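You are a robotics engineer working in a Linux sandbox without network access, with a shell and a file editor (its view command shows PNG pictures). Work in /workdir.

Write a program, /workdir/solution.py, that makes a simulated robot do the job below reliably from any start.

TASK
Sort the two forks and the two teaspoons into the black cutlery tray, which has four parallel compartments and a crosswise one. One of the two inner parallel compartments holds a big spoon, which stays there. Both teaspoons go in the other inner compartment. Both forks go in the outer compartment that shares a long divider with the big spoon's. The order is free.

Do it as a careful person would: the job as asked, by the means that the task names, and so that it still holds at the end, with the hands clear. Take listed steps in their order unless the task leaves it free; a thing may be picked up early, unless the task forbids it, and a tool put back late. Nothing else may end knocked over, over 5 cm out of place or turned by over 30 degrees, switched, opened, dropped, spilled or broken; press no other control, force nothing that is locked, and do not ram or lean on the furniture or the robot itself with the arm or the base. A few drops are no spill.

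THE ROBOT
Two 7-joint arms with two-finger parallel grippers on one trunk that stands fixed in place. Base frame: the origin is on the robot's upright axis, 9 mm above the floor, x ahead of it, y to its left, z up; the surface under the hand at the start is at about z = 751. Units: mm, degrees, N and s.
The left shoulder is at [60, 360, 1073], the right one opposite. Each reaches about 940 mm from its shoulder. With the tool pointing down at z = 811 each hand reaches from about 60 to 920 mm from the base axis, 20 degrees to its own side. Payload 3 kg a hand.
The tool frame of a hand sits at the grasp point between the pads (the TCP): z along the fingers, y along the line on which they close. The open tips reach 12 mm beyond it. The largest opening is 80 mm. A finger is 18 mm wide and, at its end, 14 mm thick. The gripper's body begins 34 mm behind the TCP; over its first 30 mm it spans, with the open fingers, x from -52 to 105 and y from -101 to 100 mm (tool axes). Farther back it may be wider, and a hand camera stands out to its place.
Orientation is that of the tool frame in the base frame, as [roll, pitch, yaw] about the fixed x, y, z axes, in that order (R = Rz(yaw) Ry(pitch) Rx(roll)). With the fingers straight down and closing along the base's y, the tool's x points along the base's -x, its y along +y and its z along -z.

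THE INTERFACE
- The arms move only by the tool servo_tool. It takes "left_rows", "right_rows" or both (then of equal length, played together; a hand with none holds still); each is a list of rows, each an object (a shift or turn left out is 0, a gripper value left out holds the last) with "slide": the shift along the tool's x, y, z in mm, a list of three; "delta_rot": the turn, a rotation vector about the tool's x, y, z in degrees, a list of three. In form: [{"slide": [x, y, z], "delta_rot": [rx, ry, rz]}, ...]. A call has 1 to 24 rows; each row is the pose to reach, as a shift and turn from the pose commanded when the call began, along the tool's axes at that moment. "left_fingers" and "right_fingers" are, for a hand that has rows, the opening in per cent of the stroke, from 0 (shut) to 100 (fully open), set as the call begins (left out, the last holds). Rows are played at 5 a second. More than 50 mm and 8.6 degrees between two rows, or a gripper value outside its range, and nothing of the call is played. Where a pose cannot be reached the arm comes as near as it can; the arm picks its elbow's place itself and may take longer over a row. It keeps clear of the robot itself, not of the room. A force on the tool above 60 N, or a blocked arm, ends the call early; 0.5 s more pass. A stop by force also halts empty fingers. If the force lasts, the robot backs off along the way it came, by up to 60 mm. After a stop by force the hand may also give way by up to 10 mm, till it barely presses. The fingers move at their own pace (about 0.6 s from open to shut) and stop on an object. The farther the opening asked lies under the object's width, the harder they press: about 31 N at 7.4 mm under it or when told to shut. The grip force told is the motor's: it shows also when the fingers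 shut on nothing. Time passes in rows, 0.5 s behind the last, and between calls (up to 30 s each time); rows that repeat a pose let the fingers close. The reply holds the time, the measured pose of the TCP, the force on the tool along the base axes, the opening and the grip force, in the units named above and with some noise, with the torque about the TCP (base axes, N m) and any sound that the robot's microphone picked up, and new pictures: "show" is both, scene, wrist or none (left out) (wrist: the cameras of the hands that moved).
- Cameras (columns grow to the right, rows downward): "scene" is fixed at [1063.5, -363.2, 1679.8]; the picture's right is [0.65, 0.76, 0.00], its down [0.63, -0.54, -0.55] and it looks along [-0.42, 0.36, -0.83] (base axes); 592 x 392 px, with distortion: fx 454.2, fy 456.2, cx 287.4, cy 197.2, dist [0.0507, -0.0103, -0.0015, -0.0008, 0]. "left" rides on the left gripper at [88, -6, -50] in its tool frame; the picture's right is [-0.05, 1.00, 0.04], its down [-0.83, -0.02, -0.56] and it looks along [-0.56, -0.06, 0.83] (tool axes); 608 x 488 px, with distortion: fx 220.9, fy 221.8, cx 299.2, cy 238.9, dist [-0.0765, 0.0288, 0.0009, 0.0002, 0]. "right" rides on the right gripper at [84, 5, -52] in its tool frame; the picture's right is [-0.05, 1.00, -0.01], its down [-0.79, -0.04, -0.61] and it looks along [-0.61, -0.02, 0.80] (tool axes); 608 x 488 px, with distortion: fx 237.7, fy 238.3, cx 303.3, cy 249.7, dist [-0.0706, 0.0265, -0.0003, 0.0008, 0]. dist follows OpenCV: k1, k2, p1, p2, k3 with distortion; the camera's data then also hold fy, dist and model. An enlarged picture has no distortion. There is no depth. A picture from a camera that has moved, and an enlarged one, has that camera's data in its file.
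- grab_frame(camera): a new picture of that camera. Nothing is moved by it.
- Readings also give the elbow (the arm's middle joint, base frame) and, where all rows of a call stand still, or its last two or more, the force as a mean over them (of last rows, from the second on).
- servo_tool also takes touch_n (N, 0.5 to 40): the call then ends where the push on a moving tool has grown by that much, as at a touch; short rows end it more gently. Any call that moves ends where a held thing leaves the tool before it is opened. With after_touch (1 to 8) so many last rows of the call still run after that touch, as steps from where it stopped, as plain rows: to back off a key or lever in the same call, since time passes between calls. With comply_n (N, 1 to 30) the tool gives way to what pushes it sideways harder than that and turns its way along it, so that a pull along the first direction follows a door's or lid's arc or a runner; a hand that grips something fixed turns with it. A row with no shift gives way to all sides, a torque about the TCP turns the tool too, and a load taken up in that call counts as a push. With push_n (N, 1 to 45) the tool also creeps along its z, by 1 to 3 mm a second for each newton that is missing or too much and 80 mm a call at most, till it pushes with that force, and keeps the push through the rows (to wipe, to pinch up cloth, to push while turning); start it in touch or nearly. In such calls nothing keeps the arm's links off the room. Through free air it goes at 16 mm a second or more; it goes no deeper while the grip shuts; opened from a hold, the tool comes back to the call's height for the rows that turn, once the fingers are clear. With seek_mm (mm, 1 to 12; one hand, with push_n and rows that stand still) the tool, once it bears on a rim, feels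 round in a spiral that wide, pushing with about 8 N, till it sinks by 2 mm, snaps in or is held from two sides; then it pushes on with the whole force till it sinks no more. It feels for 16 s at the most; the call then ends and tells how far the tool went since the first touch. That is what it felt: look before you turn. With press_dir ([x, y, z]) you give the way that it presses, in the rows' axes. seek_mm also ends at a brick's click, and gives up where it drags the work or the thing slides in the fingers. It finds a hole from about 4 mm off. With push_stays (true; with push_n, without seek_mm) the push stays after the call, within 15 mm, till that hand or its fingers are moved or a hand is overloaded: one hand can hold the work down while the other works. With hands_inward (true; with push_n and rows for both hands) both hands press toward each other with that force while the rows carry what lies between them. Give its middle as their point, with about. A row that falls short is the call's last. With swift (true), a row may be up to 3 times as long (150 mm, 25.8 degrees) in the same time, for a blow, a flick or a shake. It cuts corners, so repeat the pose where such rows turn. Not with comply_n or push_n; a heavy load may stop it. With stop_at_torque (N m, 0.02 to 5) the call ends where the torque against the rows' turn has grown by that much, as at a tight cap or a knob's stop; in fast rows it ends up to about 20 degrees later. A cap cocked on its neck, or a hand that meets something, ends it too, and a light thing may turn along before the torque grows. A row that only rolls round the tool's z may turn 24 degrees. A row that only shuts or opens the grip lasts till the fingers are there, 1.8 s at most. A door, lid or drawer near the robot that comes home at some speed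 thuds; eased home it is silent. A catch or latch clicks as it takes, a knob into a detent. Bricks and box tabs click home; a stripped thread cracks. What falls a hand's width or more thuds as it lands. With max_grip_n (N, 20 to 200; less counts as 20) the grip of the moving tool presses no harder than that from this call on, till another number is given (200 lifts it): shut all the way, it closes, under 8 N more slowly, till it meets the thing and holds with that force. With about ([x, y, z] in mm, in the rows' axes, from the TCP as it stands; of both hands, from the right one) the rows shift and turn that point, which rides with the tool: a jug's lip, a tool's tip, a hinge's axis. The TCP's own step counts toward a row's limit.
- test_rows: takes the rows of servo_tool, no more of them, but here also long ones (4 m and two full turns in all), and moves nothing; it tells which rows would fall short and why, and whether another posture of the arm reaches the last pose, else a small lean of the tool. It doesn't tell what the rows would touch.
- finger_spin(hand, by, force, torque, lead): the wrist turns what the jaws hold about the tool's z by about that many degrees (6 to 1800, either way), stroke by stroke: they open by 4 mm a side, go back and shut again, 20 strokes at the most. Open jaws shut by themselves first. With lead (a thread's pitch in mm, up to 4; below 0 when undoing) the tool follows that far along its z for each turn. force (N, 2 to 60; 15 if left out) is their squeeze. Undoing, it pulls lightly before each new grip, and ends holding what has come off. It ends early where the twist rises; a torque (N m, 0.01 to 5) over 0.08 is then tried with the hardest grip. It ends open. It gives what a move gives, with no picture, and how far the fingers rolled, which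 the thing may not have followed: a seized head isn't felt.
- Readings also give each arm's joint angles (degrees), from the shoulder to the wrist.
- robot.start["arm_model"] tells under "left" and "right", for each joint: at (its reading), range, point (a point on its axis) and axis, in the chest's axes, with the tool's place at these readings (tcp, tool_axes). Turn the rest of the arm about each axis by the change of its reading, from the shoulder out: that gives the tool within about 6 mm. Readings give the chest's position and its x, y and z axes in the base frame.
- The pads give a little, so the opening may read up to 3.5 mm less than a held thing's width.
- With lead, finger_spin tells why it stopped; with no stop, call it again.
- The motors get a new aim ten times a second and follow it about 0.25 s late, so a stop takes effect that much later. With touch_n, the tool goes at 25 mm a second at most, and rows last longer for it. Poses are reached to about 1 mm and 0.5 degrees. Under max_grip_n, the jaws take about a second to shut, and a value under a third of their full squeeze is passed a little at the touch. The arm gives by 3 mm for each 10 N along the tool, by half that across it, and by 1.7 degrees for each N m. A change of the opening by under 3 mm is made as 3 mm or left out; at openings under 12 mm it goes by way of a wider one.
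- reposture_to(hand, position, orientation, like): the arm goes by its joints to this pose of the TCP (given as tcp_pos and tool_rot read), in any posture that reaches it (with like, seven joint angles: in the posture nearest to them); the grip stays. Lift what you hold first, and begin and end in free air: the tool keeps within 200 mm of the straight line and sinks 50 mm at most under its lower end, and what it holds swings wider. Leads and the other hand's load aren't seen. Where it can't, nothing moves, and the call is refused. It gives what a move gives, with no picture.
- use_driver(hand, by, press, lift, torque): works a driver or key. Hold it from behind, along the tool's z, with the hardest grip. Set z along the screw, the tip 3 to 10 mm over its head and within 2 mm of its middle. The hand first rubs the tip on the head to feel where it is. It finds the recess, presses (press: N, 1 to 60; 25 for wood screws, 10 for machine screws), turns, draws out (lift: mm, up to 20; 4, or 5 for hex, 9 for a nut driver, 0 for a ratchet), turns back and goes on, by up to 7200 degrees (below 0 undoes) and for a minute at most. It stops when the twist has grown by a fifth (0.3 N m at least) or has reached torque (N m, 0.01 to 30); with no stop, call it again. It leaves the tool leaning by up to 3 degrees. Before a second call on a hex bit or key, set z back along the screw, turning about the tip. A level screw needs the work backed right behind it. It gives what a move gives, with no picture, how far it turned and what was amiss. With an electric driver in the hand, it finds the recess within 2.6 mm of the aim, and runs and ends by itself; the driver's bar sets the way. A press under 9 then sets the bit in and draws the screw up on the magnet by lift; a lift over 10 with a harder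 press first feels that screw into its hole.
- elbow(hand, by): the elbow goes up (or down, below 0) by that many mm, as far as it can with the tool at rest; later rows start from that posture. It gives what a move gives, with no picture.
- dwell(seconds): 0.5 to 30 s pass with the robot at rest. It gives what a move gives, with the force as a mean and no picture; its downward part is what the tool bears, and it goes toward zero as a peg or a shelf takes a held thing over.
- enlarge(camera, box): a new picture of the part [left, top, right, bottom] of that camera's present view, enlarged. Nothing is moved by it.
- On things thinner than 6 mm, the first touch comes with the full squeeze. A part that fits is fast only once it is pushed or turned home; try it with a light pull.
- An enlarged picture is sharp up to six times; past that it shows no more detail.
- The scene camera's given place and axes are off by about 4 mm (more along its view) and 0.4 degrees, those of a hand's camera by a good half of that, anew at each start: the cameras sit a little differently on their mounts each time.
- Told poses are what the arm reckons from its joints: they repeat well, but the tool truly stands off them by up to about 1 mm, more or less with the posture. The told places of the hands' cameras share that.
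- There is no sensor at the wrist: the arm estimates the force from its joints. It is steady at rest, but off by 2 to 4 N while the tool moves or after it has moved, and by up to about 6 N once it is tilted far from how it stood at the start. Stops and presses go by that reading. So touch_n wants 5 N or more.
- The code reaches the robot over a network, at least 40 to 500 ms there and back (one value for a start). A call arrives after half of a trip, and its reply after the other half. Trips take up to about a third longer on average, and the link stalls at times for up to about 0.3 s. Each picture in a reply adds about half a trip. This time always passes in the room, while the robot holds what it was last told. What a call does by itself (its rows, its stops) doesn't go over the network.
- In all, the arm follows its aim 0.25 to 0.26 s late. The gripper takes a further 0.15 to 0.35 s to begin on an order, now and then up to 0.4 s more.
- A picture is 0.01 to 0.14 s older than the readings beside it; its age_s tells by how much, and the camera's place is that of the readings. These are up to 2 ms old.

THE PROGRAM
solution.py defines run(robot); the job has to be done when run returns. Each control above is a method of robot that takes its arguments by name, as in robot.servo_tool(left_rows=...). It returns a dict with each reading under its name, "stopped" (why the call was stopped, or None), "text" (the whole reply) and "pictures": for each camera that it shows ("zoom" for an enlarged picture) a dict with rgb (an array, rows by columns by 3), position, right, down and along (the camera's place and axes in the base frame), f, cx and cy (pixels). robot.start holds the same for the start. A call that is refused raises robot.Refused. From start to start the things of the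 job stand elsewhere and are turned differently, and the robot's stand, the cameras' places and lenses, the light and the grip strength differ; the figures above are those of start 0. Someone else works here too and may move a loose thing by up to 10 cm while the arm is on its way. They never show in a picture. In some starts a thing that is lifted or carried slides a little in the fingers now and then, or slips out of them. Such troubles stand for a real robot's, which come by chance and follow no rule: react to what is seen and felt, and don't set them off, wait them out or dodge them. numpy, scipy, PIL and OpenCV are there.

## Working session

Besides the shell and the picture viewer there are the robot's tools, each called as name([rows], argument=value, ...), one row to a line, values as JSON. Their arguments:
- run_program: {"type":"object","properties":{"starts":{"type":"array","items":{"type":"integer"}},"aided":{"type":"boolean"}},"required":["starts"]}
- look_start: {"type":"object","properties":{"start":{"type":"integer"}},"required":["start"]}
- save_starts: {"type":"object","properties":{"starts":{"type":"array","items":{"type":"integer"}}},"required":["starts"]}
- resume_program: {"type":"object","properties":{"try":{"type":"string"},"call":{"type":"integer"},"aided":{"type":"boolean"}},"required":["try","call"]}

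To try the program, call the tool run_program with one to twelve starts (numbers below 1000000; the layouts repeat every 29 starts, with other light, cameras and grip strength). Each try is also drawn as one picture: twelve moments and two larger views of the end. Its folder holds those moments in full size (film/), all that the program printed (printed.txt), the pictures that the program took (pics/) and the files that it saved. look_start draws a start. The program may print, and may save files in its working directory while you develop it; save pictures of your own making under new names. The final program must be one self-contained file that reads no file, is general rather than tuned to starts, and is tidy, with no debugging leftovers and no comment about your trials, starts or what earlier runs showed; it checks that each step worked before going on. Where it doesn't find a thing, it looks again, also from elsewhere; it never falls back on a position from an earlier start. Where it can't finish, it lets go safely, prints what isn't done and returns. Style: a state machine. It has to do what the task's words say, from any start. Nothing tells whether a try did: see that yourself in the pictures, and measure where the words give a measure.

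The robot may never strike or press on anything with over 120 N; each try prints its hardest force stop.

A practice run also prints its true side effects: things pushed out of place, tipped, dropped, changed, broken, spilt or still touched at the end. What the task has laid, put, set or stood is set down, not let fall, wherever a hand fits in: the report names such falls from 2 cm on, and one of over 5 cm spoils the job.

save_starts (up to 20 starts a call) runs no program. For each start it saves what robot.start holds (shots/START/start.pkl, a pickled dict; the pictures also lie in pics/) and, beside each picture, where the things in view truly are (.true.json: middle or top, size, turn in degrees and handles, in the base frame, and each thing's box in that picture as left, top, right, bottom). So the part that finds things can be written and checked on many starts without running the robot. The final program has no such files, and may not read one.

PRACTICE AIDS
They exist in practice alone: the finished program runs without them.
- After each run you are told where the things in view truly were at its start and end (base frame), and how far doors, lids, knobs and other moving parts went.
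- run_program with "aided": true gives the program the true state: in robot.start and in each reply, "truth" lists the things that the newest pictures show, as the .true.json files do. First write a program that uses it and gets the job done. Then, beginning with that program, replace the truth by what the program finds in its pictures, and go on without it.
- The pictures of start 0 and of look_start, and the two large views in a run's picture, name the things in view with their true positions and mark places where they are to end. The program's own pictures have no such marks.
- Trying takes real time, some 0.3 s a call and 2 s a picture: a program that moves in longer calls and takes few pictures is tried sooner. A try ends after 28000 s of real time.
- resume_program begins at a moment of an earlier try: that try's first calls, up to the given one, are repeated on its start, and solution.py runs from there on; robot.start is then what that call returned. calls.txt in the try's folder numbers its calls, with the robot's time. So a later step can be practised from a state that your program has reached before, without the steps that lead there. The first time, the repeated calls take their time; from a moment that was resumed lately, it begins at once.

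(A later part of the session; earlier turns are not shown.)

```bash
cd /workdir; ls -la . src dev runs | head -120; wc -l src/*.py
```

```text
.:
total 40
drwxr-xr-x  9 agent agent 4096 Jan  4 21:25 .
drwxr-xr-x 22 root  root  4096 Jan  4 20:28 ..
drwxr-xr-x  2 agent agent 4096 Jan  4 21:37 dev
drwxr-xr-x  2 agent agent 4096 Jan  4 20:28 pics
drwxr-xr-x 16 agent agent 4096 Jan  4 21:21 runs
drwxr-xr-x 20 agent agent 4096 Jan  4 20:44 shots
-rw-r--r--  1 agent agent 2647 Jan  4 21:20 solution.py
drwxr-xr-x  2 agent agent 4096 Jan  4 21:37 src
drwxr-xr-x  3 agent agent 4096 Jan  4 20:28 start0
drwxr-xr-x  2 agent agent 4096 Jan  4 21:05 view

dev:
total 52
drwxr-xr-x 2 agent agent 4096 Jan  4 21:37 .
drwxr-xr-x 9 agent agent 4096 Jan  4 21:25 ..
-rw-r--r-- 1 agent agent 2020 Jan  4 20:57 base.py
-rw-r--r-- 1 agent agent  579 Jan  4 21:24 data.py
-rw-r--r-- 1 agent agent 1550 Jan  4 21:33 lib.py
-rw-r--r-- 1 agent agent  369 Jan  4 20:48 mont.py
-rw-r--r-- 1 agent agent 1229 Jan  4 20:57 p1.py
-rw-r--r-- 1 agent agent 2214 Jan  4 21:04 p2.py
-rw-r--r-- 1 agent agent  160 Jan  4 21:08 p3.py
-rw-r--r-- 1 agent agent 2288 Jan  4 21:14 p4.py
-rw-r--r-- 1 agent agent  627 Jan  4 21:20 p5.py
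-rw-r--r-- 1 agent agent  637 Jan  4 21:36 t.py
-rw-r--r-- 1 agent agent 1204 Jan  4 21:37 tplan.py

runs:
total 64
drwxr-xr-x 16 agent agent 4096 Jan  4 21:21 .
drwxr-xr-x  9 agent agent 4096 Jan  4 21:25 ..
drwxr-xr-x  4 agent agent 4096 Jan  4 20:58 002_start0
drwxr-xr-x  4 agent agent 4096 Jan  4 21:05 003_start12
drwxr-xr-x  3 agent agent 4096 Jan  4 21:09 004_start12
drwxr-xr-x  4 agent agent 4096 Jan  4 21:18 005_start0
drwxr-xr-x  4 agent agent 4096 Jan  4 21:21 006_start1
drwxr-xr-x  4 agent agent 4096 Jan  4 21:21 006_start11
drwxr-xr-x  4 agent agent 4096 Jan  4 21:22 006_start13
drwxr-xr-x  4 agent agent 4096 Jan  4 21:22 006_start16
drwxr-xr-x  4 agent agent 4096 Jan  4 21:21 006_start2
drwxr-xr-x  4 agent agent 4096 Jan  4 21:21 006_start3
drwxr-xr-x  4 agent agent 4096 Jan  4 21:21 006_start4
drwxr-xr-x  4 agent agent 4096 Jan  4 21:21 006_start5
drwxr-xr-x  4 agent agent 4096 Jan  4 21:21 006_start6
drwxr-xr-x  4 agent agent 4096 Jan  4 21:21 006_start7

src:
total 68
drwxr-xr-x 2 agent agent  4096 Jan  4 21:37 .
drwxr-xr-x 9 agent agent  4096 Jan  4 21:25 ..
-rw-r--r-- 1 agent agent  2932 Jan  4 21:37 a_head.py
-rw-r--r-- 1 agent agent 13190 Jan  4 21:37 b_view.py
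-rw-r--r-- 1 agent agent  7215 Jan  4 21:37 c_tray.py
-rw-r--r-- 1 agent agent  9903 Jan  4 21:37 d_piece.py
-rw-r--r-- 1 agent agent  9743 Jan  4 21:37 e_arm.py
-rw-r--r-- 1 agent agent  6927 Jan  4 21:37 f_plan.py
   81 src/a_head.py
  273 src/b_view.py
  159 src/c_tray.py
  202 src/d_piece.py
  216 src/e_arm.py
  156 src/f_plan.py
 1087 total
```

```bash
cd /workdir; cat src/a_head.py src/b_view.py
```

```text
"""Sort two forks and two teaspoons into a cutlery tray.

The hand cameras survey the table. Shape models of the tray and the cutlery are
fitted to their pictures, each grasp is planned together with its set-down, and
a state machine carries the plans out and checks every step.

Lengths are in mm and angles in degrees. Points are in the table frame: x and y
of the robot's base, and z as the height above the table top.
"""

import copy
import itertools
from dataclasses import dataclass, replace
from enum import Enum, auto
from functools import cache, cached_property

import cv2
import numpy as np
from scipy import ndimage
from scipy.spatial.transform import Rotation

UP = np.array([0.0, 0.0, 1.0])
ROUGH_TABLE_HEIGHT = 755.0  # in the base frame; only the middle of the search for it
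CARRY_HEIGHT = 86.0         # of a carried piece: over the tray and the bowls
CLEAR_HEIGHT = 100.0        # of the empty hand when it moves sideways
HANDLE_WIDTH = 6.0          # where a handle is taken
BALANCE_SHARE = 0.01        # that place, in lengths from the middle toward the head
BEST_BITE = 10.0            # how far the fingertips should reach past the handle
GROUND_GAP = 0.8            # between the fingertips and the ground as they shut


def direction(yaw):
    """The level unit vector at this angle from the x axis."""
    angle = np.radians(yaw)
    return np.stack([np.cos(angle), np.sin(angle), np.zeros_like(angle)], -1)


def wrapped(angle, period=360.0):
    return (angle + period / 2) % period - period / 2


def level(point, height=0.0):
    """The point at this height above or under the given one."""
    return np.array([point[0], point[1], height], float)


def line(start, end, spacing):
    count = max(2, int(np.ceil(np.linalg.norm(np.subtract(end, start)) / spacing)) + 1)
    return np.linspace(start, end, count)


# ---------------------------------------------------------------- the gripper

STROKE = 80.0
TIP = 12.8
PALM = [((-16, -101, -44), (16, 101, -34)),
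        ((-24, -104, -64), (24, 104, -44)),
        ((-32, -112, -130), (32, 112, -64)),
        ((-53, -20, -95), (-24, 20, -43)),
        ((-55, -90, -200), (55, 90, -100))]
# Slices of a finger: half its width, its thickness, and from and to along the tool.
FINGER = [(9, 15.2, -6, TIP), (9, 18, -11, -6), (9, 21, -16, -11),
          (9, 24, -21, -16), (11, 26, -34, -21)]
# Where a black pad meets the pale finger at its end, on the camera's side, when open.
PAD_CORNER = np.array([8.75, 48.65, 8.9])


def finger_boxes(opening):
    """Both fingers as boxes (low corner, high corner) in the tool frame."""
    gap = opening / 2
    boxes = []
    for half, thick, back, front in FINGER:
        boxes.append(((-half, gap, back), (half, gap + thick, front)))
        boxes.append(((-half, -gap - thick, back), (half, -gap, front)))
    return boxes


def corners(box):
    return np.array(list(itertools.product(*zip(*box))), float)


# ------------------------------------------------------------------- pictures

def pixels(picture, rays):
    """Where rays from the camera (in base axes) fall in its picture."""
    axes = np.array([picture["right"], picture["down"], picture["along"]], np.float32)
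    local = np.asarray(rays, np.float32) @ axes.T
    depth = np.maximum(local[..., 2], 0.3 * np.hypot(local[..., 0], local[..., 1]) + 1e-6)
    x, y = local[..., 0] / depth, local[..., 1] / depth
    k1, k2, p1, p2, k3 = (float(k) for k in picture.get("dist", np.zeros(5)))
    r2 = x * x + y * y
    gain = np.maximum(1 + r2 * (k1 + r2 * (k2 + r2 * k3)), 0.7)
    column = picture["f"] * (x * gain + 2 * p1 * x * y + p2 * (r2 + 2 * x * x))
    row = picture.get("fy", picture["f"]) * (y * gain + p1 * (r2 + 2 * y * y) + 2 * p2 * x * y)
    return column + picture["cx"], row + picture["cy"]


def lookup(image, column, row, outside=np.nan):
    """Interpolated values of an image at arrays of pixel coordinates."""
    shape, count = np.shape(column), np.size(column)
    maps = [np.resize(np.asarray(a, np.float32), (count // 2048 + 1, 2048)) for a in (column, row)]
    values = cv2.remap(image, *maps, cv2.INTER_LINEAR, borderValue=(outside,) * 4)
    return values.reshape(-1, *image.shape[2:])[:count].reshape(shape + image.shape[2:])


def blurred(image, sigma):
    return cv2.GaussianBlur(image, (0, 0), sigma)


def log_colours(picture):
    return np.log(picture["rgb"].astype(np.float32) + 25)


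class View:
    """A hand camera's picture, redrawn as if the camera looked straight down.

    Colours are logarithmic, and NaN where the picture ends or the gripper hides them.
    """

    FAINT_EDGE = 0.02

    def __init__(self, picture, origin, gripper):
        """origin is the camera's place; gripper holds rays to the corners of its parts."""
        self.origin = np.array(origin, float)
        self.focal = float(np.clip(self.origin[2] / 0.8, 40, 1.2 * picture["f"]))
        hidden = np.zeros(picture["rgb"].shape[:2], np.uint8)
        for rays in gripper:
            outline = np.stack(pixels(picture, rays), -1)
            cv2.fillConvexPoly(hidden, cv2.convexHull(outline.astype(np.int32)), 1)
        colours = blurred(log_colours(picture), 0.5 * picture["f"] / self.focal)
        colours[cv2.dilate(hidden, np.ones((13, 13), np.uint8)) > 0] = np.nan

        def drawn(x, y):
            rays = np.stack([x, y, np.full_like(x, -self.focal)], -1)
            return lookup(colours, *pixels(picture, rays))

        coarse = np.meshgrid(*[np.linspace(-1.8, 1.8, 73) * self.focal] * 2)
        shown = np.isfinite(drawn(*coarse)[..., 0])
        shown[36, 36] = True
        steps = [np.arange(c[shown].min() - 12, c[shown].max() + 12, dtype=np.float32) for c in coarse]
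        self.corner = steps[0][0], steps[1][0]
        self.colour = drawn(*np.meshgrid(*steps))
        self.grey = self.colour.mean(-1)

    def project(self, points):
        rays = np.asarray(points, np.float32) - self.origin.astype(np.float32)
        scale = self.focal / np.maximum(-rays[..., 2], 1)
        return rays[..., 0] * scale - self.corner[0], rays[..., 1] * scale - self.corner[1]

    def locate(self, column, row, height):
        """The points at this height that these pixels show."""
        scale = (self.origin[2] - height) / self.focal
        return np.stack([self.origin[0] + (column + self.corner[0]) * scale,
                         self.origin[1] + (row + self.corner[1]) * scale,
                         np.full(np.shape(column), height)], -1)

    def sees(self, points):
        return np.isfinite(lookup(self.grey, *self.project(points)))

    @cached_property
    def detail(self):
        """The fine texture, for matching with other views."""
        return np.nan_to_num(blurred(self.grey, 0.8) - blurred(self.grey, 2.5))

    @cached_property
    def edges(self):
        """Edge strength (0 to 1) times the cosine and the sine of twice the normal's angle.

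        A third layer is 1 wherever the view shows anything.
        """
        smooth = blurred(self.colour, 0.5)
        gx, gy = (np.nan_to_num(cv2.Sobel(smooth, -1, *order, scale=1 / 8))
                  for order in ((1, 0), (0, 1)))
        xx, yy, xy = (blurred((a * b).mean(-1), 0.9) for a, b in ((gx, gx), (gy, gy), (gx, gy)))
        scale = np.sqrt((xx + yy) * cv2.dilate(xx + yy, np.ones((5, 5)))) + self.FAINT_EDGE ** 2
        return np.dstack([(xx - yy) / scale, 2 * xy / scale, np.isfinite(smooth[..., 0])])

    @cached_property
    def streaks(self):
        """Pixels that lie on something straight, and its direction there."""
        strength = np.linalg.norm(blurred(self.edges, 3)[..., :2], axis=-1)
        crest = strength > 0.8 * cv2.dilate(strength, np.ones((5, 5)))
        row, column = (2 * index for index in np.nonzero((crest & (strength > 0.18))[::2, ::2]))
        cosine, sine, _ = blurred(self.edges, 6)[row, column].T
        return column, row, np.degrees(np.arctan2(sine, cosine)) / 2 + 90

    def without(self, lines):
        """A copy of the view with no edges along these level lines."""
        other = copy.copy(self)
        other.__dict__.pop("streaks", None)
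        other.edges = self.edges.copy()
        for ends in lines:
            start, end = np.round(self.project(ends)).T.astype(int).tolist()
            mask = cv2.line(np.zeros(self.grey.shape, np.uint8), start, end, 1, 5) > 0
            span = ends[1] - ends[0]
            own = -direction(2 * np.degrees(np.arctan2(span[1], span[0])))
            other.edges[mask] -= np.maximum(other.edges[mask] @ own, 0)[:, None] * own
        return other


def steepest_rise(profile, places):
    """Where a brightness profile rises most steeply, and by how much per mm."""
    slope = np.gradient(ndimage.gaussian_filter1d(profile, 4), places)
    weights = np.maximum(slope - 0.6 * slope.max(), 1e-12)
    return weights @ places / weights.sum(), slope.max()


def camera_error(shots):
    """How far a hand's camera sits from its told place (tool axes), by the open pads.

    shots holds pictures with the tool's position and rotation. Gives None if the pads'
    borders don't show.
    """
    def palest(y, z):
        face = np.stack(np.broadcast_arrays(PAD_CORNER[0], y, z), -1)
        return np.max([lookup(picture["rgb"].mean(-1, dtype=np.float32),
                              *pixels(picture, face @ turn.T + place - picture["position"]), 0)
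                       for picture, place, turn in shots], 0).mean(1)

    span = np.arange(-7, 7, 0.1)
    y, z = PAD_CORNER[1] + span, PAD_CORNER[2] + span
    found = []
    for side in (1, -1):
        back, back_rise = steepest_rise(palest(side * y[:, None], np.linspace(0, 5, 11)), y)
        pad = side * (back - np.linspace(2, 7, 11))
        tip, tip_rise = steepest_rise(palest(pad, z[:, None]), z)
        if min(back_rise, tip_rise) < 8:
            return None
        found.append((PAD_CORNER[0], side * back, tip))
    picture, place, turn = shots[0]
    told = turn.T @ (picture["position"] - place)
    scale = 2 * PAD_CORNER[1] / (found[0][1] - found[1][1])
    return PAD_CORNER * (1, 0, 1) + scale * (told - np.mean(found, 0)) - told


def table_offset(views):
    """The height at which the views' textures agree best, and how clearly they do."""
    middle = np.mean([view.origin for view in views], 0)
    x, y = np.meshgrid(middle[0] + np.arange(-100, 300, 2.0), middle[1] + np.arange(-250, 300, 2.0))
    heights = np.arange(-40.0, 41.0)
    agreement = []
    for height in heights:
        plane = np.stack([x, y, np.full_like(x, height)], -1)
        layers = [np.tanh(lookup(v.detail, *v.project(plane), 0) / 0.008) for v in views]
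        agreement.append(np.mean([(a * b).mean() for a, b in itertools.combinations(layers, 2)]))
    agreement = np.array(agreement) - np.median(agreement)
    weights = np.maximum(agreement - 0.85 * agreement.max(), 0)
    return float(weights @ heights / weights.sum()), float(agreement.max())


def edges_at(views, points, fewest=1.0):
    """The views' mean edge field at the points, as complex numbers, and whether any sees them."""
    total = sum(lookup(view.edges, *view.project(points), 0) for view in views)
    return (total[..., 0] + 1j * total[..., 1]) / np.maximum(total[..., 2], fewest), total[..., 2] > 0.5


EDGE, DARK_TO_PALE, PALE_LINE = range(3)


def contour_responses(view, points, normals, looks, offsets):
    """How much the picture has each contour point's look, at offsets along its normal."""
    size = ((view.origin[2] - points[:, 2]) / view.focal)[:, None, None]
    across = points[:, None] + normals[:, None] * offsets[:, None] * size
    along = np.cross(UP, normals)[:, None] * size
    colours = np.mean([lookup(view.colour, *view.project(across + step * along))
                       for step in (-3, -1.5, 0, 1.5, 3)], 0)
    colours = ndimage.gaussian_filter1d(colours, 1.2, axis=1, mode="nearest")
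    slope = np.gradient(colours, offsets, axis=1)
    grey = np.pad(colours.mean(-1), ((0, 0), (7, 7)), "edge")
    ridge = grey[:, 7:-7] - np.maximum(grey[:, :-14], grey[:, 14:])
    strength = np.choose(looks[:, None], [np.sqrt((slope ** 2).mean(-1)), slope.mean(-1), ridge / 2])
    strength = np.maximum(np.nan_to_num(strength), 0)
    peaked = (strength / (ndimage.maximum_filter1d(strength, 7, axis=1) + 1e-9)) ** 6
    return peaked * strength ** 2 / (strength ** 2 + 0.04 ** 2)


def fit_contour(contour, guess, leeway, views, widths):
    """Pull a model's contour onto the pictures.

    contour(parameters, view) gives points, their normals and their looks. leeway is how
    far each parameter may be off its guess, and widths are the search widths in pixels.
    """
    guess, leeway = np.array(guess, float), np.array(leeway, float)
    scaled = np.zeros(len(guess))
    nudge = 1e-3
    for width in widths:
        offsets = np.arange(-3 * width - 4, 3 * width + 4.1, 0.5)
        responses, slopes = [], []
        for view in views:
            points, normals, looks = contour(guess + scaled * leeway, view)
            responses.append(contour_responses(view, points, normals, looks, offsets))
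            rays = points - view.origin
            moves = np.array([contour(guess + (scaled + step) * leeway, view)[0] - points
                              for step in nudge * np.eye(len(guess))]) / nudge
            moves -= rays * (moves[..., 2] / rays[:, 2])[..., None]
            slopes.append(((moves * normals).sum(-1) * view.focal / -rays[:, 2]).T)
        responses, slopes = np.vstack(responses), np.vstack(slopes)
        change = np.zeros(len(guess))
        for _ in range(12):
            near = responses * np.exp(-0.5 * ((offsets - (slopes @ change)[:, None]) / width) ** 2)
            stiffness = slopes.T @ (slopes * near.sum(1)[:, None]) / (2 * width) ** 2
            pull = slopes.T @ (near @ offsets) / (2 * width) ** 2
            change = np.linalg.solve(stiffness + np.eye(len(guess)), pull - scaled)
        scaled += change
    return guess + scaled * leeway


# ------------------------------------------------------- bowls, jars and lids

# The rim heights and radii that are looked for: lids, jars, bowls.
ROUND_THINGS = [((8,), range(28, 38, 2)),
                (range(46, 62, 4), range(26, 38, 2)),
                (range(64, 84, 4), range(54, 70, 2))]


def round_things(views, around):
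    """Points on the tops of the bowls, jars and lids around a place."""
    cell = 2.0
    steps = np.arange(-260, 261, cell)
    x, y = np.meshgrid(around[0] + steps, around[1] + steps)
    spokes = direction(np.arange(0.0, 360.0, 6.0))
    radial = (spokes[:, 0] + 1j * spokes[:, 1]) ** 2
    tops = [np.zeros((0, 3))]
    for heights, radii in ROUND_THINGS:
        rims = []
        for height in heights:
            plane = np.stack([x, y, np.full_like(x, height)], -1)
            field, _ = edges_at(views, plane, 1.5)
            for radius in radii:
                score = ring_score(field, radius / cell)
                peaks = (score > 0.2) & (score == cv2.dilate(score, np.ones((9, 9))))
                for middle in plane[peaks]:
                    support = (edges_at(views, middle + radius * spokes, 1.5)[0] / radial).real
                    rims.append((np.percentile(support, 40), middle, radius))
        taken = []
        for support, middle, radius in sorted(rims, key=lambda rim: -rim[0]):
            if support > 0.15 and all(np.linalg.norm(middle - other) > 1.6 * radius for other in taken):
                taken.append(middle)
                DBG.append((support, middle, radius))
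                tops += [middle + r * spokes for r in np.arange(radius + 3, 0, -10)]
    return np.vstack(tops)

DBG=[]

def ring_score(field, radius):
    """For each cell of an edge field, how well a circle about it is supported."""
    steps = np.arange(-int(radius) - 2, int(radius) + 3)
    offset = steps + 1j * steps[:, None]
    ring = np.exp(-0.5 * ((abs(offset) - radius) / 0.6) ** 2)
    ring = ring / ring.sum() * np.exp(2j * np.angle(offset))
    return (cv2.filter2D(field.real, -1, ring.real.astype(np.float32))
            + cv2.filter2D(field.imag, -1, ring.imag.astype(np.float32)))
```

```bash
cd /workdir; cat src/c_tray.py src/d_piece.py
```

```text
# ------------------------------------------------------------------- the tray

@dataclass(frozen=True)
class Tray:
    """The tray. Its own x runs along the four lanes toward the crosswise compartment.

    The lanes are numbered 0 to 3 along its own y.
    """

    x: float
    y: float
    yaw: float
    length: float
    width: float
    height: float

    # The dividers' places and height, as shares of the tray's size.
    LANE_SHARE = 0.2365
    CROSS_SHARE = 0.287
    DIVIDER_SHARE = 0.93
    FLOOR = 4.0
    RIM = 7.0
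    WALL = 13.0

    @property
    def middle(self):
        return np.array([self.x, self.y, 0.0])

    @property
    def axes(self):
        return np.array([direction(self.yaw), direction(self.yaw + 90), UP])

    @property
    def lane_width(self):
        return self.LANE_SHARE * self.width

    @property
    def lane_ends(self):
        return -self.length / 2 + self.WALL, self.CROSS_SHARE * self.length - 2

    def lane_middle(self, lane):
        return np.array([np.mean(self.lane_ends), (lane - 1.5) * self.lane_width, self.FLOOR])

    def to_table(self, points):
        return np.asarray(points) @ self.axes + self.middle

    def to_tray(self, points):
        return (np.asarray(points) - self.middle) @ self.axes.T

    def covers(self, points, margin=0.0):
        local = abs(self.to_tray(points))
        return (local[..., 0] < self.length / 2 + margin) & (local[..., 1] < self.width / 2 + margin)

    def lane_of(self, piece):
        """The lane that the piece lies in from end to end, or None."""
        spine = self.to_tray(piece.spine())
        start, end = self.lane_ends
        if spine[:, 0].min() < start - 10 or spine[:, 0].max() > end + 8:
            return None
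        lanes = np.floor(np.clip(spine[:, 1] / self.lane_width + 2, 0, 3.5))
        inside = self.covers(piece.spine()).all() and spine[:, 2].mean() < 0.75 * self.height
        return int(lanes[0]) if inside and np.ptp(lanes) == 0 else None

    def dividers(self):
        """The dividers' tops, each as its two ends in the tray's frame."""
        top, cross = self.DIVIDER_SHARE * self.height, self.CROSS_SHARE * self.length
        back, side = self.RIM - self.length / 2, self.width / 2 - self.RIM
        long = [[(back, y, top), (cross, y, top)] for y in self.lane_width * np.arange(-1, 2)]
        return np.array(long + [[(cross, -side, top), (cross, side, top)]])

    def border(self, inset, height):
        """The four sides, anticlockwise, each as its two ends in the tray's frame."""
        x, y = self.length / 2 - inset, self.width / 2 - inset
        ends = np.array([(x, -y, height), (x, y, height), (-x, y, height), (-x, -y, height)])
        return np.stack([ends, np.roll(ends, -1, 0)], 1)

    def wall_tops(self):
        """Points all over the tops of the rim and the dividers."""
        lines = [*self.border(0, self.height), *self.border(self.RIM, self.height),
                 *self.border(self.WALL - 2, self.height / 2),
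                 *(self.dividers() + (1.5, 1.5, 0)), *(self.dividers() - (1.5, 1.5, 0))]
        return self.to_table(np.vstack([line(start, end, 6) for start, end in lines]))

    def top_lines(self):
        """The lines of the rim and the dividers that could pass for a handle's edges."""
        return self.to_table([*self.border(1, self.height), *self.border(self.RIM - 1, self.height),
                              *self.dividers()])

    def outer_sides(self, view):
        """Which sides show their rim against the background, hiding their outer wall."""
        x, y, z = self.to_tray(view.origin)
        beyond = np.array([x, y, -x, -y]) - np.array([self.length, self.width] * 2) / 2
        return beyond < 0.1 * (z - self.height)

    def contour(self, sides):
        """Points, normals and looks, by line, of the dividers and these sides of the rim."""
        lines = np.concatenate([self.dividers() - 0.5 * UP, self.border(0, self.height - 2)[sides]])
        spans = lines[:, 1] - lines[:, 0]
        points = lines[:, :1] + spans[:, None] * np.linspace(0.07, 0.93, 36)[:, None]
        normals = np.cross(spans, UP) / np.linalg.norm(spans, axis=1, keepdims=True)
        looks = np.where(np.arange(len(lines)) < 4, PALE_LINE, DARK_TO_PALE)
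        return (self.to_table(points).reshape(-1, 3), np.repeat(normals @ self.axes, 36, 0),
                np.repeat(looks, 36))

    def fitted(self, views, leeway, widths):
        def contour(values, view):
            return Tray(*values).contour(self.outer_sides(view))

        guess = (self.x, self.y, self.yaw, self.length, self.width, self.height)
        return Tray(*fit_contour(contour, guess, leeway, views, widths))

    def support(self, views):
        """How well the pictures show the tray's lines, the weaker ones counting most (0 to 1)."""
        total, count = np.zeros(8), np.zeros(8)
        offsets = np.arange(-6, 6.1, 0.5)
        for view in views:
            sides = self.outer_sides(view)
            points, normals, looks = self.contour(sides)
            found = contour_responses(view, points, normals, looks, offsets)[:, abs(offsets) <= 2.5]
            shown = np.concatenate([np.ones(4, bool), sides])
            total[shown] += found.max(1).reshape(-1, 36).sum(1)
            count[shown] += view.sees(points).reshape(-1, 36).sum(1)
        shares = total[count > 5] / count[count > 5]
        return float(np.exp(np.log(shares + 0.01).mean())) if len(shares) > 2 else 0.0


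def find_tray(views):
    """The tray as the pictures show it, or None."""
    cell = 3.0
    x, y = np.meshgrid(np.arange(300, 1100, cell), np.arange(-550, 550, cell))
    plane = np.stack([x, y, np.full_like(x, 48)], -1)
    dark, seen = np.zeros(x.shape), np.zeros(x.shape)
    for view in views:
        grey = lookup(view.grey, *view.project(plane))
        black, pale = np.nanpercentile(grey, (3, 85))
        dark += grey < 0.45 * black + 0.55 * pale
        seen += np.isfinite(grey)
    mask = ((dark > 0.7 * seen) & (seen >= min(2, len(views)))).astype(np.uint8)
    mask = cv2.morphologyEx(mask, cv2.MORPH_CLOSE, np.ones((4, 4), np.uint8))
    mask = ndimage.binary_fill_holes(mask).astype(np.uint8)
    disc = cv2.getStructuringElement(cv2.MORPH_ELLIPSE, (41, 41))
    blobs, _ = cv2.findContours(cv2.morphologyEx(mask, cv2.MORPH_OPEN, disc),
                                cv2.RETR_EXTERNAL, cv2.CHAIN_APPROX_SIMPLE)
    fits = []
    for blob in blobs:
        (column, row), _, angle = cv2.minAreaRect(blob)
        if cv2.contourArea(blob) * cell ** 2 < 200 ** 2:
            continue
        middle = np.array([x[0, 0] + column * cell, y[0, 0] + row * cell])
        near = sorted(views, key=lambda view: np.linalg.norm(view.origin[:2] - middle))[:4]
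        for yaw in angle + np.arange(0, 360, 90):
            size = [np.ptp(blob[:, 0] @ direction(a)[:2]) * cell for a in (yaw, yaw + 90)]
            guess = Tray(*middle, yaw, *np.clip(size, (320, 260), (410, 330)), 50)
            tray = guess.fitted(near, (15, 15, 4, 15, 15, 3), (9, 5, 3, 2, 1.5))
            fits.append((tray.support(near), tray))
    support, tray = max(fits, key=lambda fit: fit[0], default=(0, None))
    return tray if support > 0.62 else None


# ---------------------------------------------------------------- the cutlery

class Kind:
    """A kind of cutlery: its range of lengths and its shape, in shares of its length.

    A piece's own x runs from its middle toward its head, and its z up from what it lies on.
    Probes are points at which edges of a given direction are looked for. They come in
    groups: four on the outline, and three beside it that should find nothing.
    """

    def __init__(self, name, lengths, profile, shoulders, tines=()):
        """profile lists x, half the width and the height; tines lists their edges' y."""
        self.name, self.lengths = name, lengths
        self.profile = np.array(profile).T
        head = self.sides(shoulders[1] + 0.03, 0.485, 8)
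        head += [(x, side * y, self.height(x), -1) for x in (0.31, 0.38, 0.45)
                 for y in tines for side in (1, -1)]
        tip, widest = self.half_width(0.49), self.half_width(0.3)
        groups = [
            self.sides(-0.485, -0.22, 8) + [(-0.5, y, 0.01, 1) for y in (-0.005, 0.005)],
            self.sides(-0.18, shoulders[0] - 0.05, 8),
            [(x, y, z, 1j * np.sign(c.imag)) for x, y, z, c in self.sides(*shoulders, 6)],
            head,
            [(x, y, 0.01, -1) for x in np.linspace(-0.66, -0.53, 5) for y in (-0.025, 0.025)],
            [(x, y * tip, self.height(0.5), -1) for x in (0.53, 0.57, 0.61) for y in (-1, -0.3, 0.3, 1)],
            [(x, y * widest, 0.04, -1) for x in np.linspace(-0.1, 0.08, 5) for y in (-1, 1)],
        ]
        probes = np.array([probe for group in groups for probe in group], np.complex64)
        self.probes, self.directions = probes[:, :3].real, probes[:, 3]
        self.groups = np.repeat(np.eye(len(groups), dtype=np.float32), [len(g) for g in groups], 0)

    def half_width(self, x):
        return np.interp(x, self.profile[0], self.profile[1])

    def height(self, x):
        return np.interp(x, self.profile[0], self.profile[2])

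    def sides(self, start, end, count):
        """Probes on both sides of a stretch of the outline."""
        probes = []
        for x in np.linspace(start, end, count):
            flare = (self.half_width(x + 0.012) - self.half_width(x - 0.012)) / 0.024
            for side in (1, -1):
                normal = complex(-flare, side)
                probes.append((x, side * self.half_width(x), self.height(x), (normal / abs(normal)) ** 2))
        return probes

    def scores(self, poses, face_up, views, claimed=None, parts=slice(None)):
        """How well the views show a piece at each pose (0 to 1), apart from claimed outlines."""
        points = posed(self.probes, poses, face_up)
        field, seen = edges_at(views, points)
        turn = np.exp(2j * np.radians(poses[:, 3:4])).astype(np.complex64)
        support = (field * np.conj(self.directions * turn)).real
        if claimed is not None:
            gaps = np.linalg.norm(points[..., None, :2] - claimed[:, :2], axis=-1)
            support[gaps.min(-1) < 3] = 0
        counts = np.maximum(seen @ self.groups, 0.6 * self.groups.sum(0))
        end, neck, shoulders, head, past_end, past_head, flanks = np.maximum(support @ self.groups / counts, 0).T
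        evidence = [end - 0.8 * past_end, neck - 0.5 * flanks, shoulders, head - 0.8 * past_head]
        return np.exp(np.log(np.maximum(evidence, 0) + 0.02)[parts].mean(0))


def posed(own, poses, face_up):
    """Own points of a piece at each of the poses (x, y, z, yaw, slope, length)."""
    poses = np.asarray(poses, np.float32)
    x, y, z = np.asarray(own, np.float32).T
    if not face_up:
        z = 0.078 + 0.11 * x - z
    yaw, slope, length = np.radians(poses[:, 3:4]), np.radians(poses[:, 4:5]), poses[:, 5:6]
    ahead = x * np.cos(slope) - z * np.sin(slope)
    return poses[:, None, :3] + np.stack([length * (ahead * np.cos(yaw) - y * np.sin(yaw)),
                                          length * (ahead * np.sin(yaw) + y * np.cos(yaw)),
                                          length * (x * np.sin(slope) + z * np.cos(slope))], -1)


SPOON_PROFILE = [(-0.5, 0.008, 0.011), (-0.48, 0.024, 0.01), (-0.42, 0.027, 0.007),
                 (-0.29, 0.025, 0.021), (0, 0.016, 0.075), (0.14, 0.012, 0.093),
                 (0.17, 0.02, 0.085), (0.215, 0.068, 0.078), (0.27, 0.096, 0.074),
                 (0.335, 0.104, 0.072), (0.415, 0.086, 0.072), (0.47, 0.05, 0.072),
                 (0.5, 0.014, 0.072)]
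FORK_PROFILE = [(-0.5, 0.008, 0.013), (-0.48, 0.024, 0.011), (-0.43, 0.028, 0.008),
                (-0.26, 0.025, 0.019), (0, 0.015, 0.05), (0.08, 0.012, 0.06),
                (0.115, 0.018, 0.06), (0.17, 0.045, 0.047), (0.22, 0.061, 0.028),
                (0.265, 0.061, 0.013), (0.33, 0.06, 0.005), (0.38, 0.06, 0.018),
                (0.5, 0.058, 0.106)]
FORK = Kind("fork", (176, 215), FORK_PROFILE, (0.115, 0.2), tines=(0.017, 0.047))
TEASPOON = Kind("teaspoon", (130, 150), SPOON_PROFILE, (0.18, 0.265))
BIG_SPOON = Kind("big spoon", (176, 202), SPOON_PROFILE, (0.18, 0.265))
KINDS = (FORK, TEASPOON, BIG_SPOON)


@dataclass(frozen=True)
class Piece:
    """A piece of cutlery. z is that of its ground under its middle; slope lifts its head."""

    kind: Kind
    x: float
    y: float
    z: float
    yaw: float
    slope: float
    length: float
    face_up: bool = True
    score: float = 0.0

    @property
    def pose(self):
        return np.array([self.x, self.y, self.z, self.yaw, self.slope, self.length])

    @property
    def middle(self):
        return self.pose[:3]

    def points(self, shares, side):
        shares = np.atleast_1d(shares)
        own = np.stack([shares, side * self.kind.half_width(shares), self.kind.height(shares)], -1)
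        return posed(own, [self.pose], self.face_up)[0].astype(float)

    def spine(self, shares=tuple(np.linspace(-0.5, 0.5, 21))):
        return self.points(shares, 0)

    def outline(self):
        return np.vstack([self.points(np.linspace(-0.5, 0.5, 60), side) for side in (1, -1)])

    def fitted(self, views, leeway, rounds=8, partly=False):
        """The pose near this one that the views support best.

        leeway is how far it may be off: along, across, in z, yaw, slope and length.
        With partly, the parts of it that are out of sight don't count.
        """
        basis = np.diag(np.array(leeway, float))
        basis[:2, :3] = leeway[0] * direction(self.yaw), leeway[1] * direction(self.yaw + 90)
        seen = edges_at(views, posed(self.kind.probes, [self.pose], self.face_up)[0])[1]
        parts = (seen @ self.kind.groups > 0.6 * self.kind.groups.sum(0))[:4]
        if parts.sum() < 2 or not partly:
            parts = slice(None)
        random = np.random.default_rng(0)
        mean, spread = np.zeros(6), np.eye(6)
        for _ in range(rounds):
            steps = np.vstack([mean, random.multivariate_normal(mean, spread, 200)])
            poses = self.pose + steps @ basis
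            poses[:, 5] = np.clip(poses[:, 5], *self.kind.lengths)
            scores = self.kind.scores(poses, self.face_up, views, parts=parts)
            order = np.argsort(0.002 * (steps ** 2).sum(1) - scores)
            mean, spread = steps[order[:12]].mean(0), 0.2 * spread + np.cov(steps[order[:16]].T)
        return Piece(self.kind, *poses[order[0]], self.face_up, float(scores[order[0]]))


def lying(kind, z=1.0, slope=0.0, face_up=True):
    """A template for pieces of this kind that lie this way, wherever they are."""
    return Piece(kind, 0, 0, z, 0, slope, np.mean(kind.lengths), face_up)


def guess_pieces(view, template, within):
    """The likeliest poses in one view for a piece that lies like the template."""
    column, row, yaw = view.streaks
    middles = view.locate(column, row, template.spine(0.0)[0, 2])
    keep = within(middles) & (np.linalg.norm(middles - view.origin, axis=1) < 1.5 * view.origin[2])
    turns = np.array([-2.5, 0, 2.5, 177.5, 180, 182.5])
    poses = np.tile(template.pose, (keep.sum() * len(turns), 1))
    poses[:, :2] = np.repeat(middles[keep, :2], len(turns), 0)
    poses[:, 3] = (yaw[keep, None] + turns).ravel()
    scores = template.kind.scores(poses, template.face_up, [view]) if keep.any() else np.zeros(1)
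    guesses = []
    while len(guesses) < 5 and scores.max() > 0.2:
        best = poses[scores.argmax()]
        guesses.append(Piece(template.kind, *best, template.face_up, float(scores.max())))
        alike = abs(wrapped(poses[:, 3] - best[3])) < 15
        scores[alike & (np.linalg.norm(poses[:, :2] - best[:2], axis=1) < 15)] = 0
    return guesses


def same_pose(a, b):
    gaps = np.linalg.norm(a.spine((-0.5, 0.5)) - b.spine((-0.5, 0.5)), axis=1)
    return a.kind is b.kind and a.face_up == b.face_up and gaps.max() < 10


def find_pieces(views, templates, within, threshold=0.35):
    """The pieces that the views show, the clearest first."""
    guesses = [guess for view in views for template in templates
               for guess in guess_pieces(view, template, within)]
    distinct = []
    for guess in sorted(guesses, key=lambda piece: -piece.score):
        if len(distinct) < 36 and not any(same_pose(guess, other) for other in distinct):
            distinct.append(guess)
    fits = []
    for guess in distinct:
        near = [view for view in views if view.sees(guess.spine()).mean() > 0.6]
        near = sorted(near, key=lambda view: np.linalg.norm(view.origin - guess.middle))[:3]
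        if near:
            fits.append((guess.fitted(near, (5, 2, 3, 2, 2, 8)), near))
    pieces = []
    while fits:
        claimed = np.vstack([piece.outline() for piece in pieces]) if pieces else None
        scores = [fit.kind.scores(fit.pose[None], fit.face_up, near, claimed)[0] for fit, near in fits]
        best = int(np.argmax(scores))
        if scores[best] < threshold:
            break
        pieces.append(replace(fits.pop(best)[0], score=float(scores[best])))
    return pieces
```

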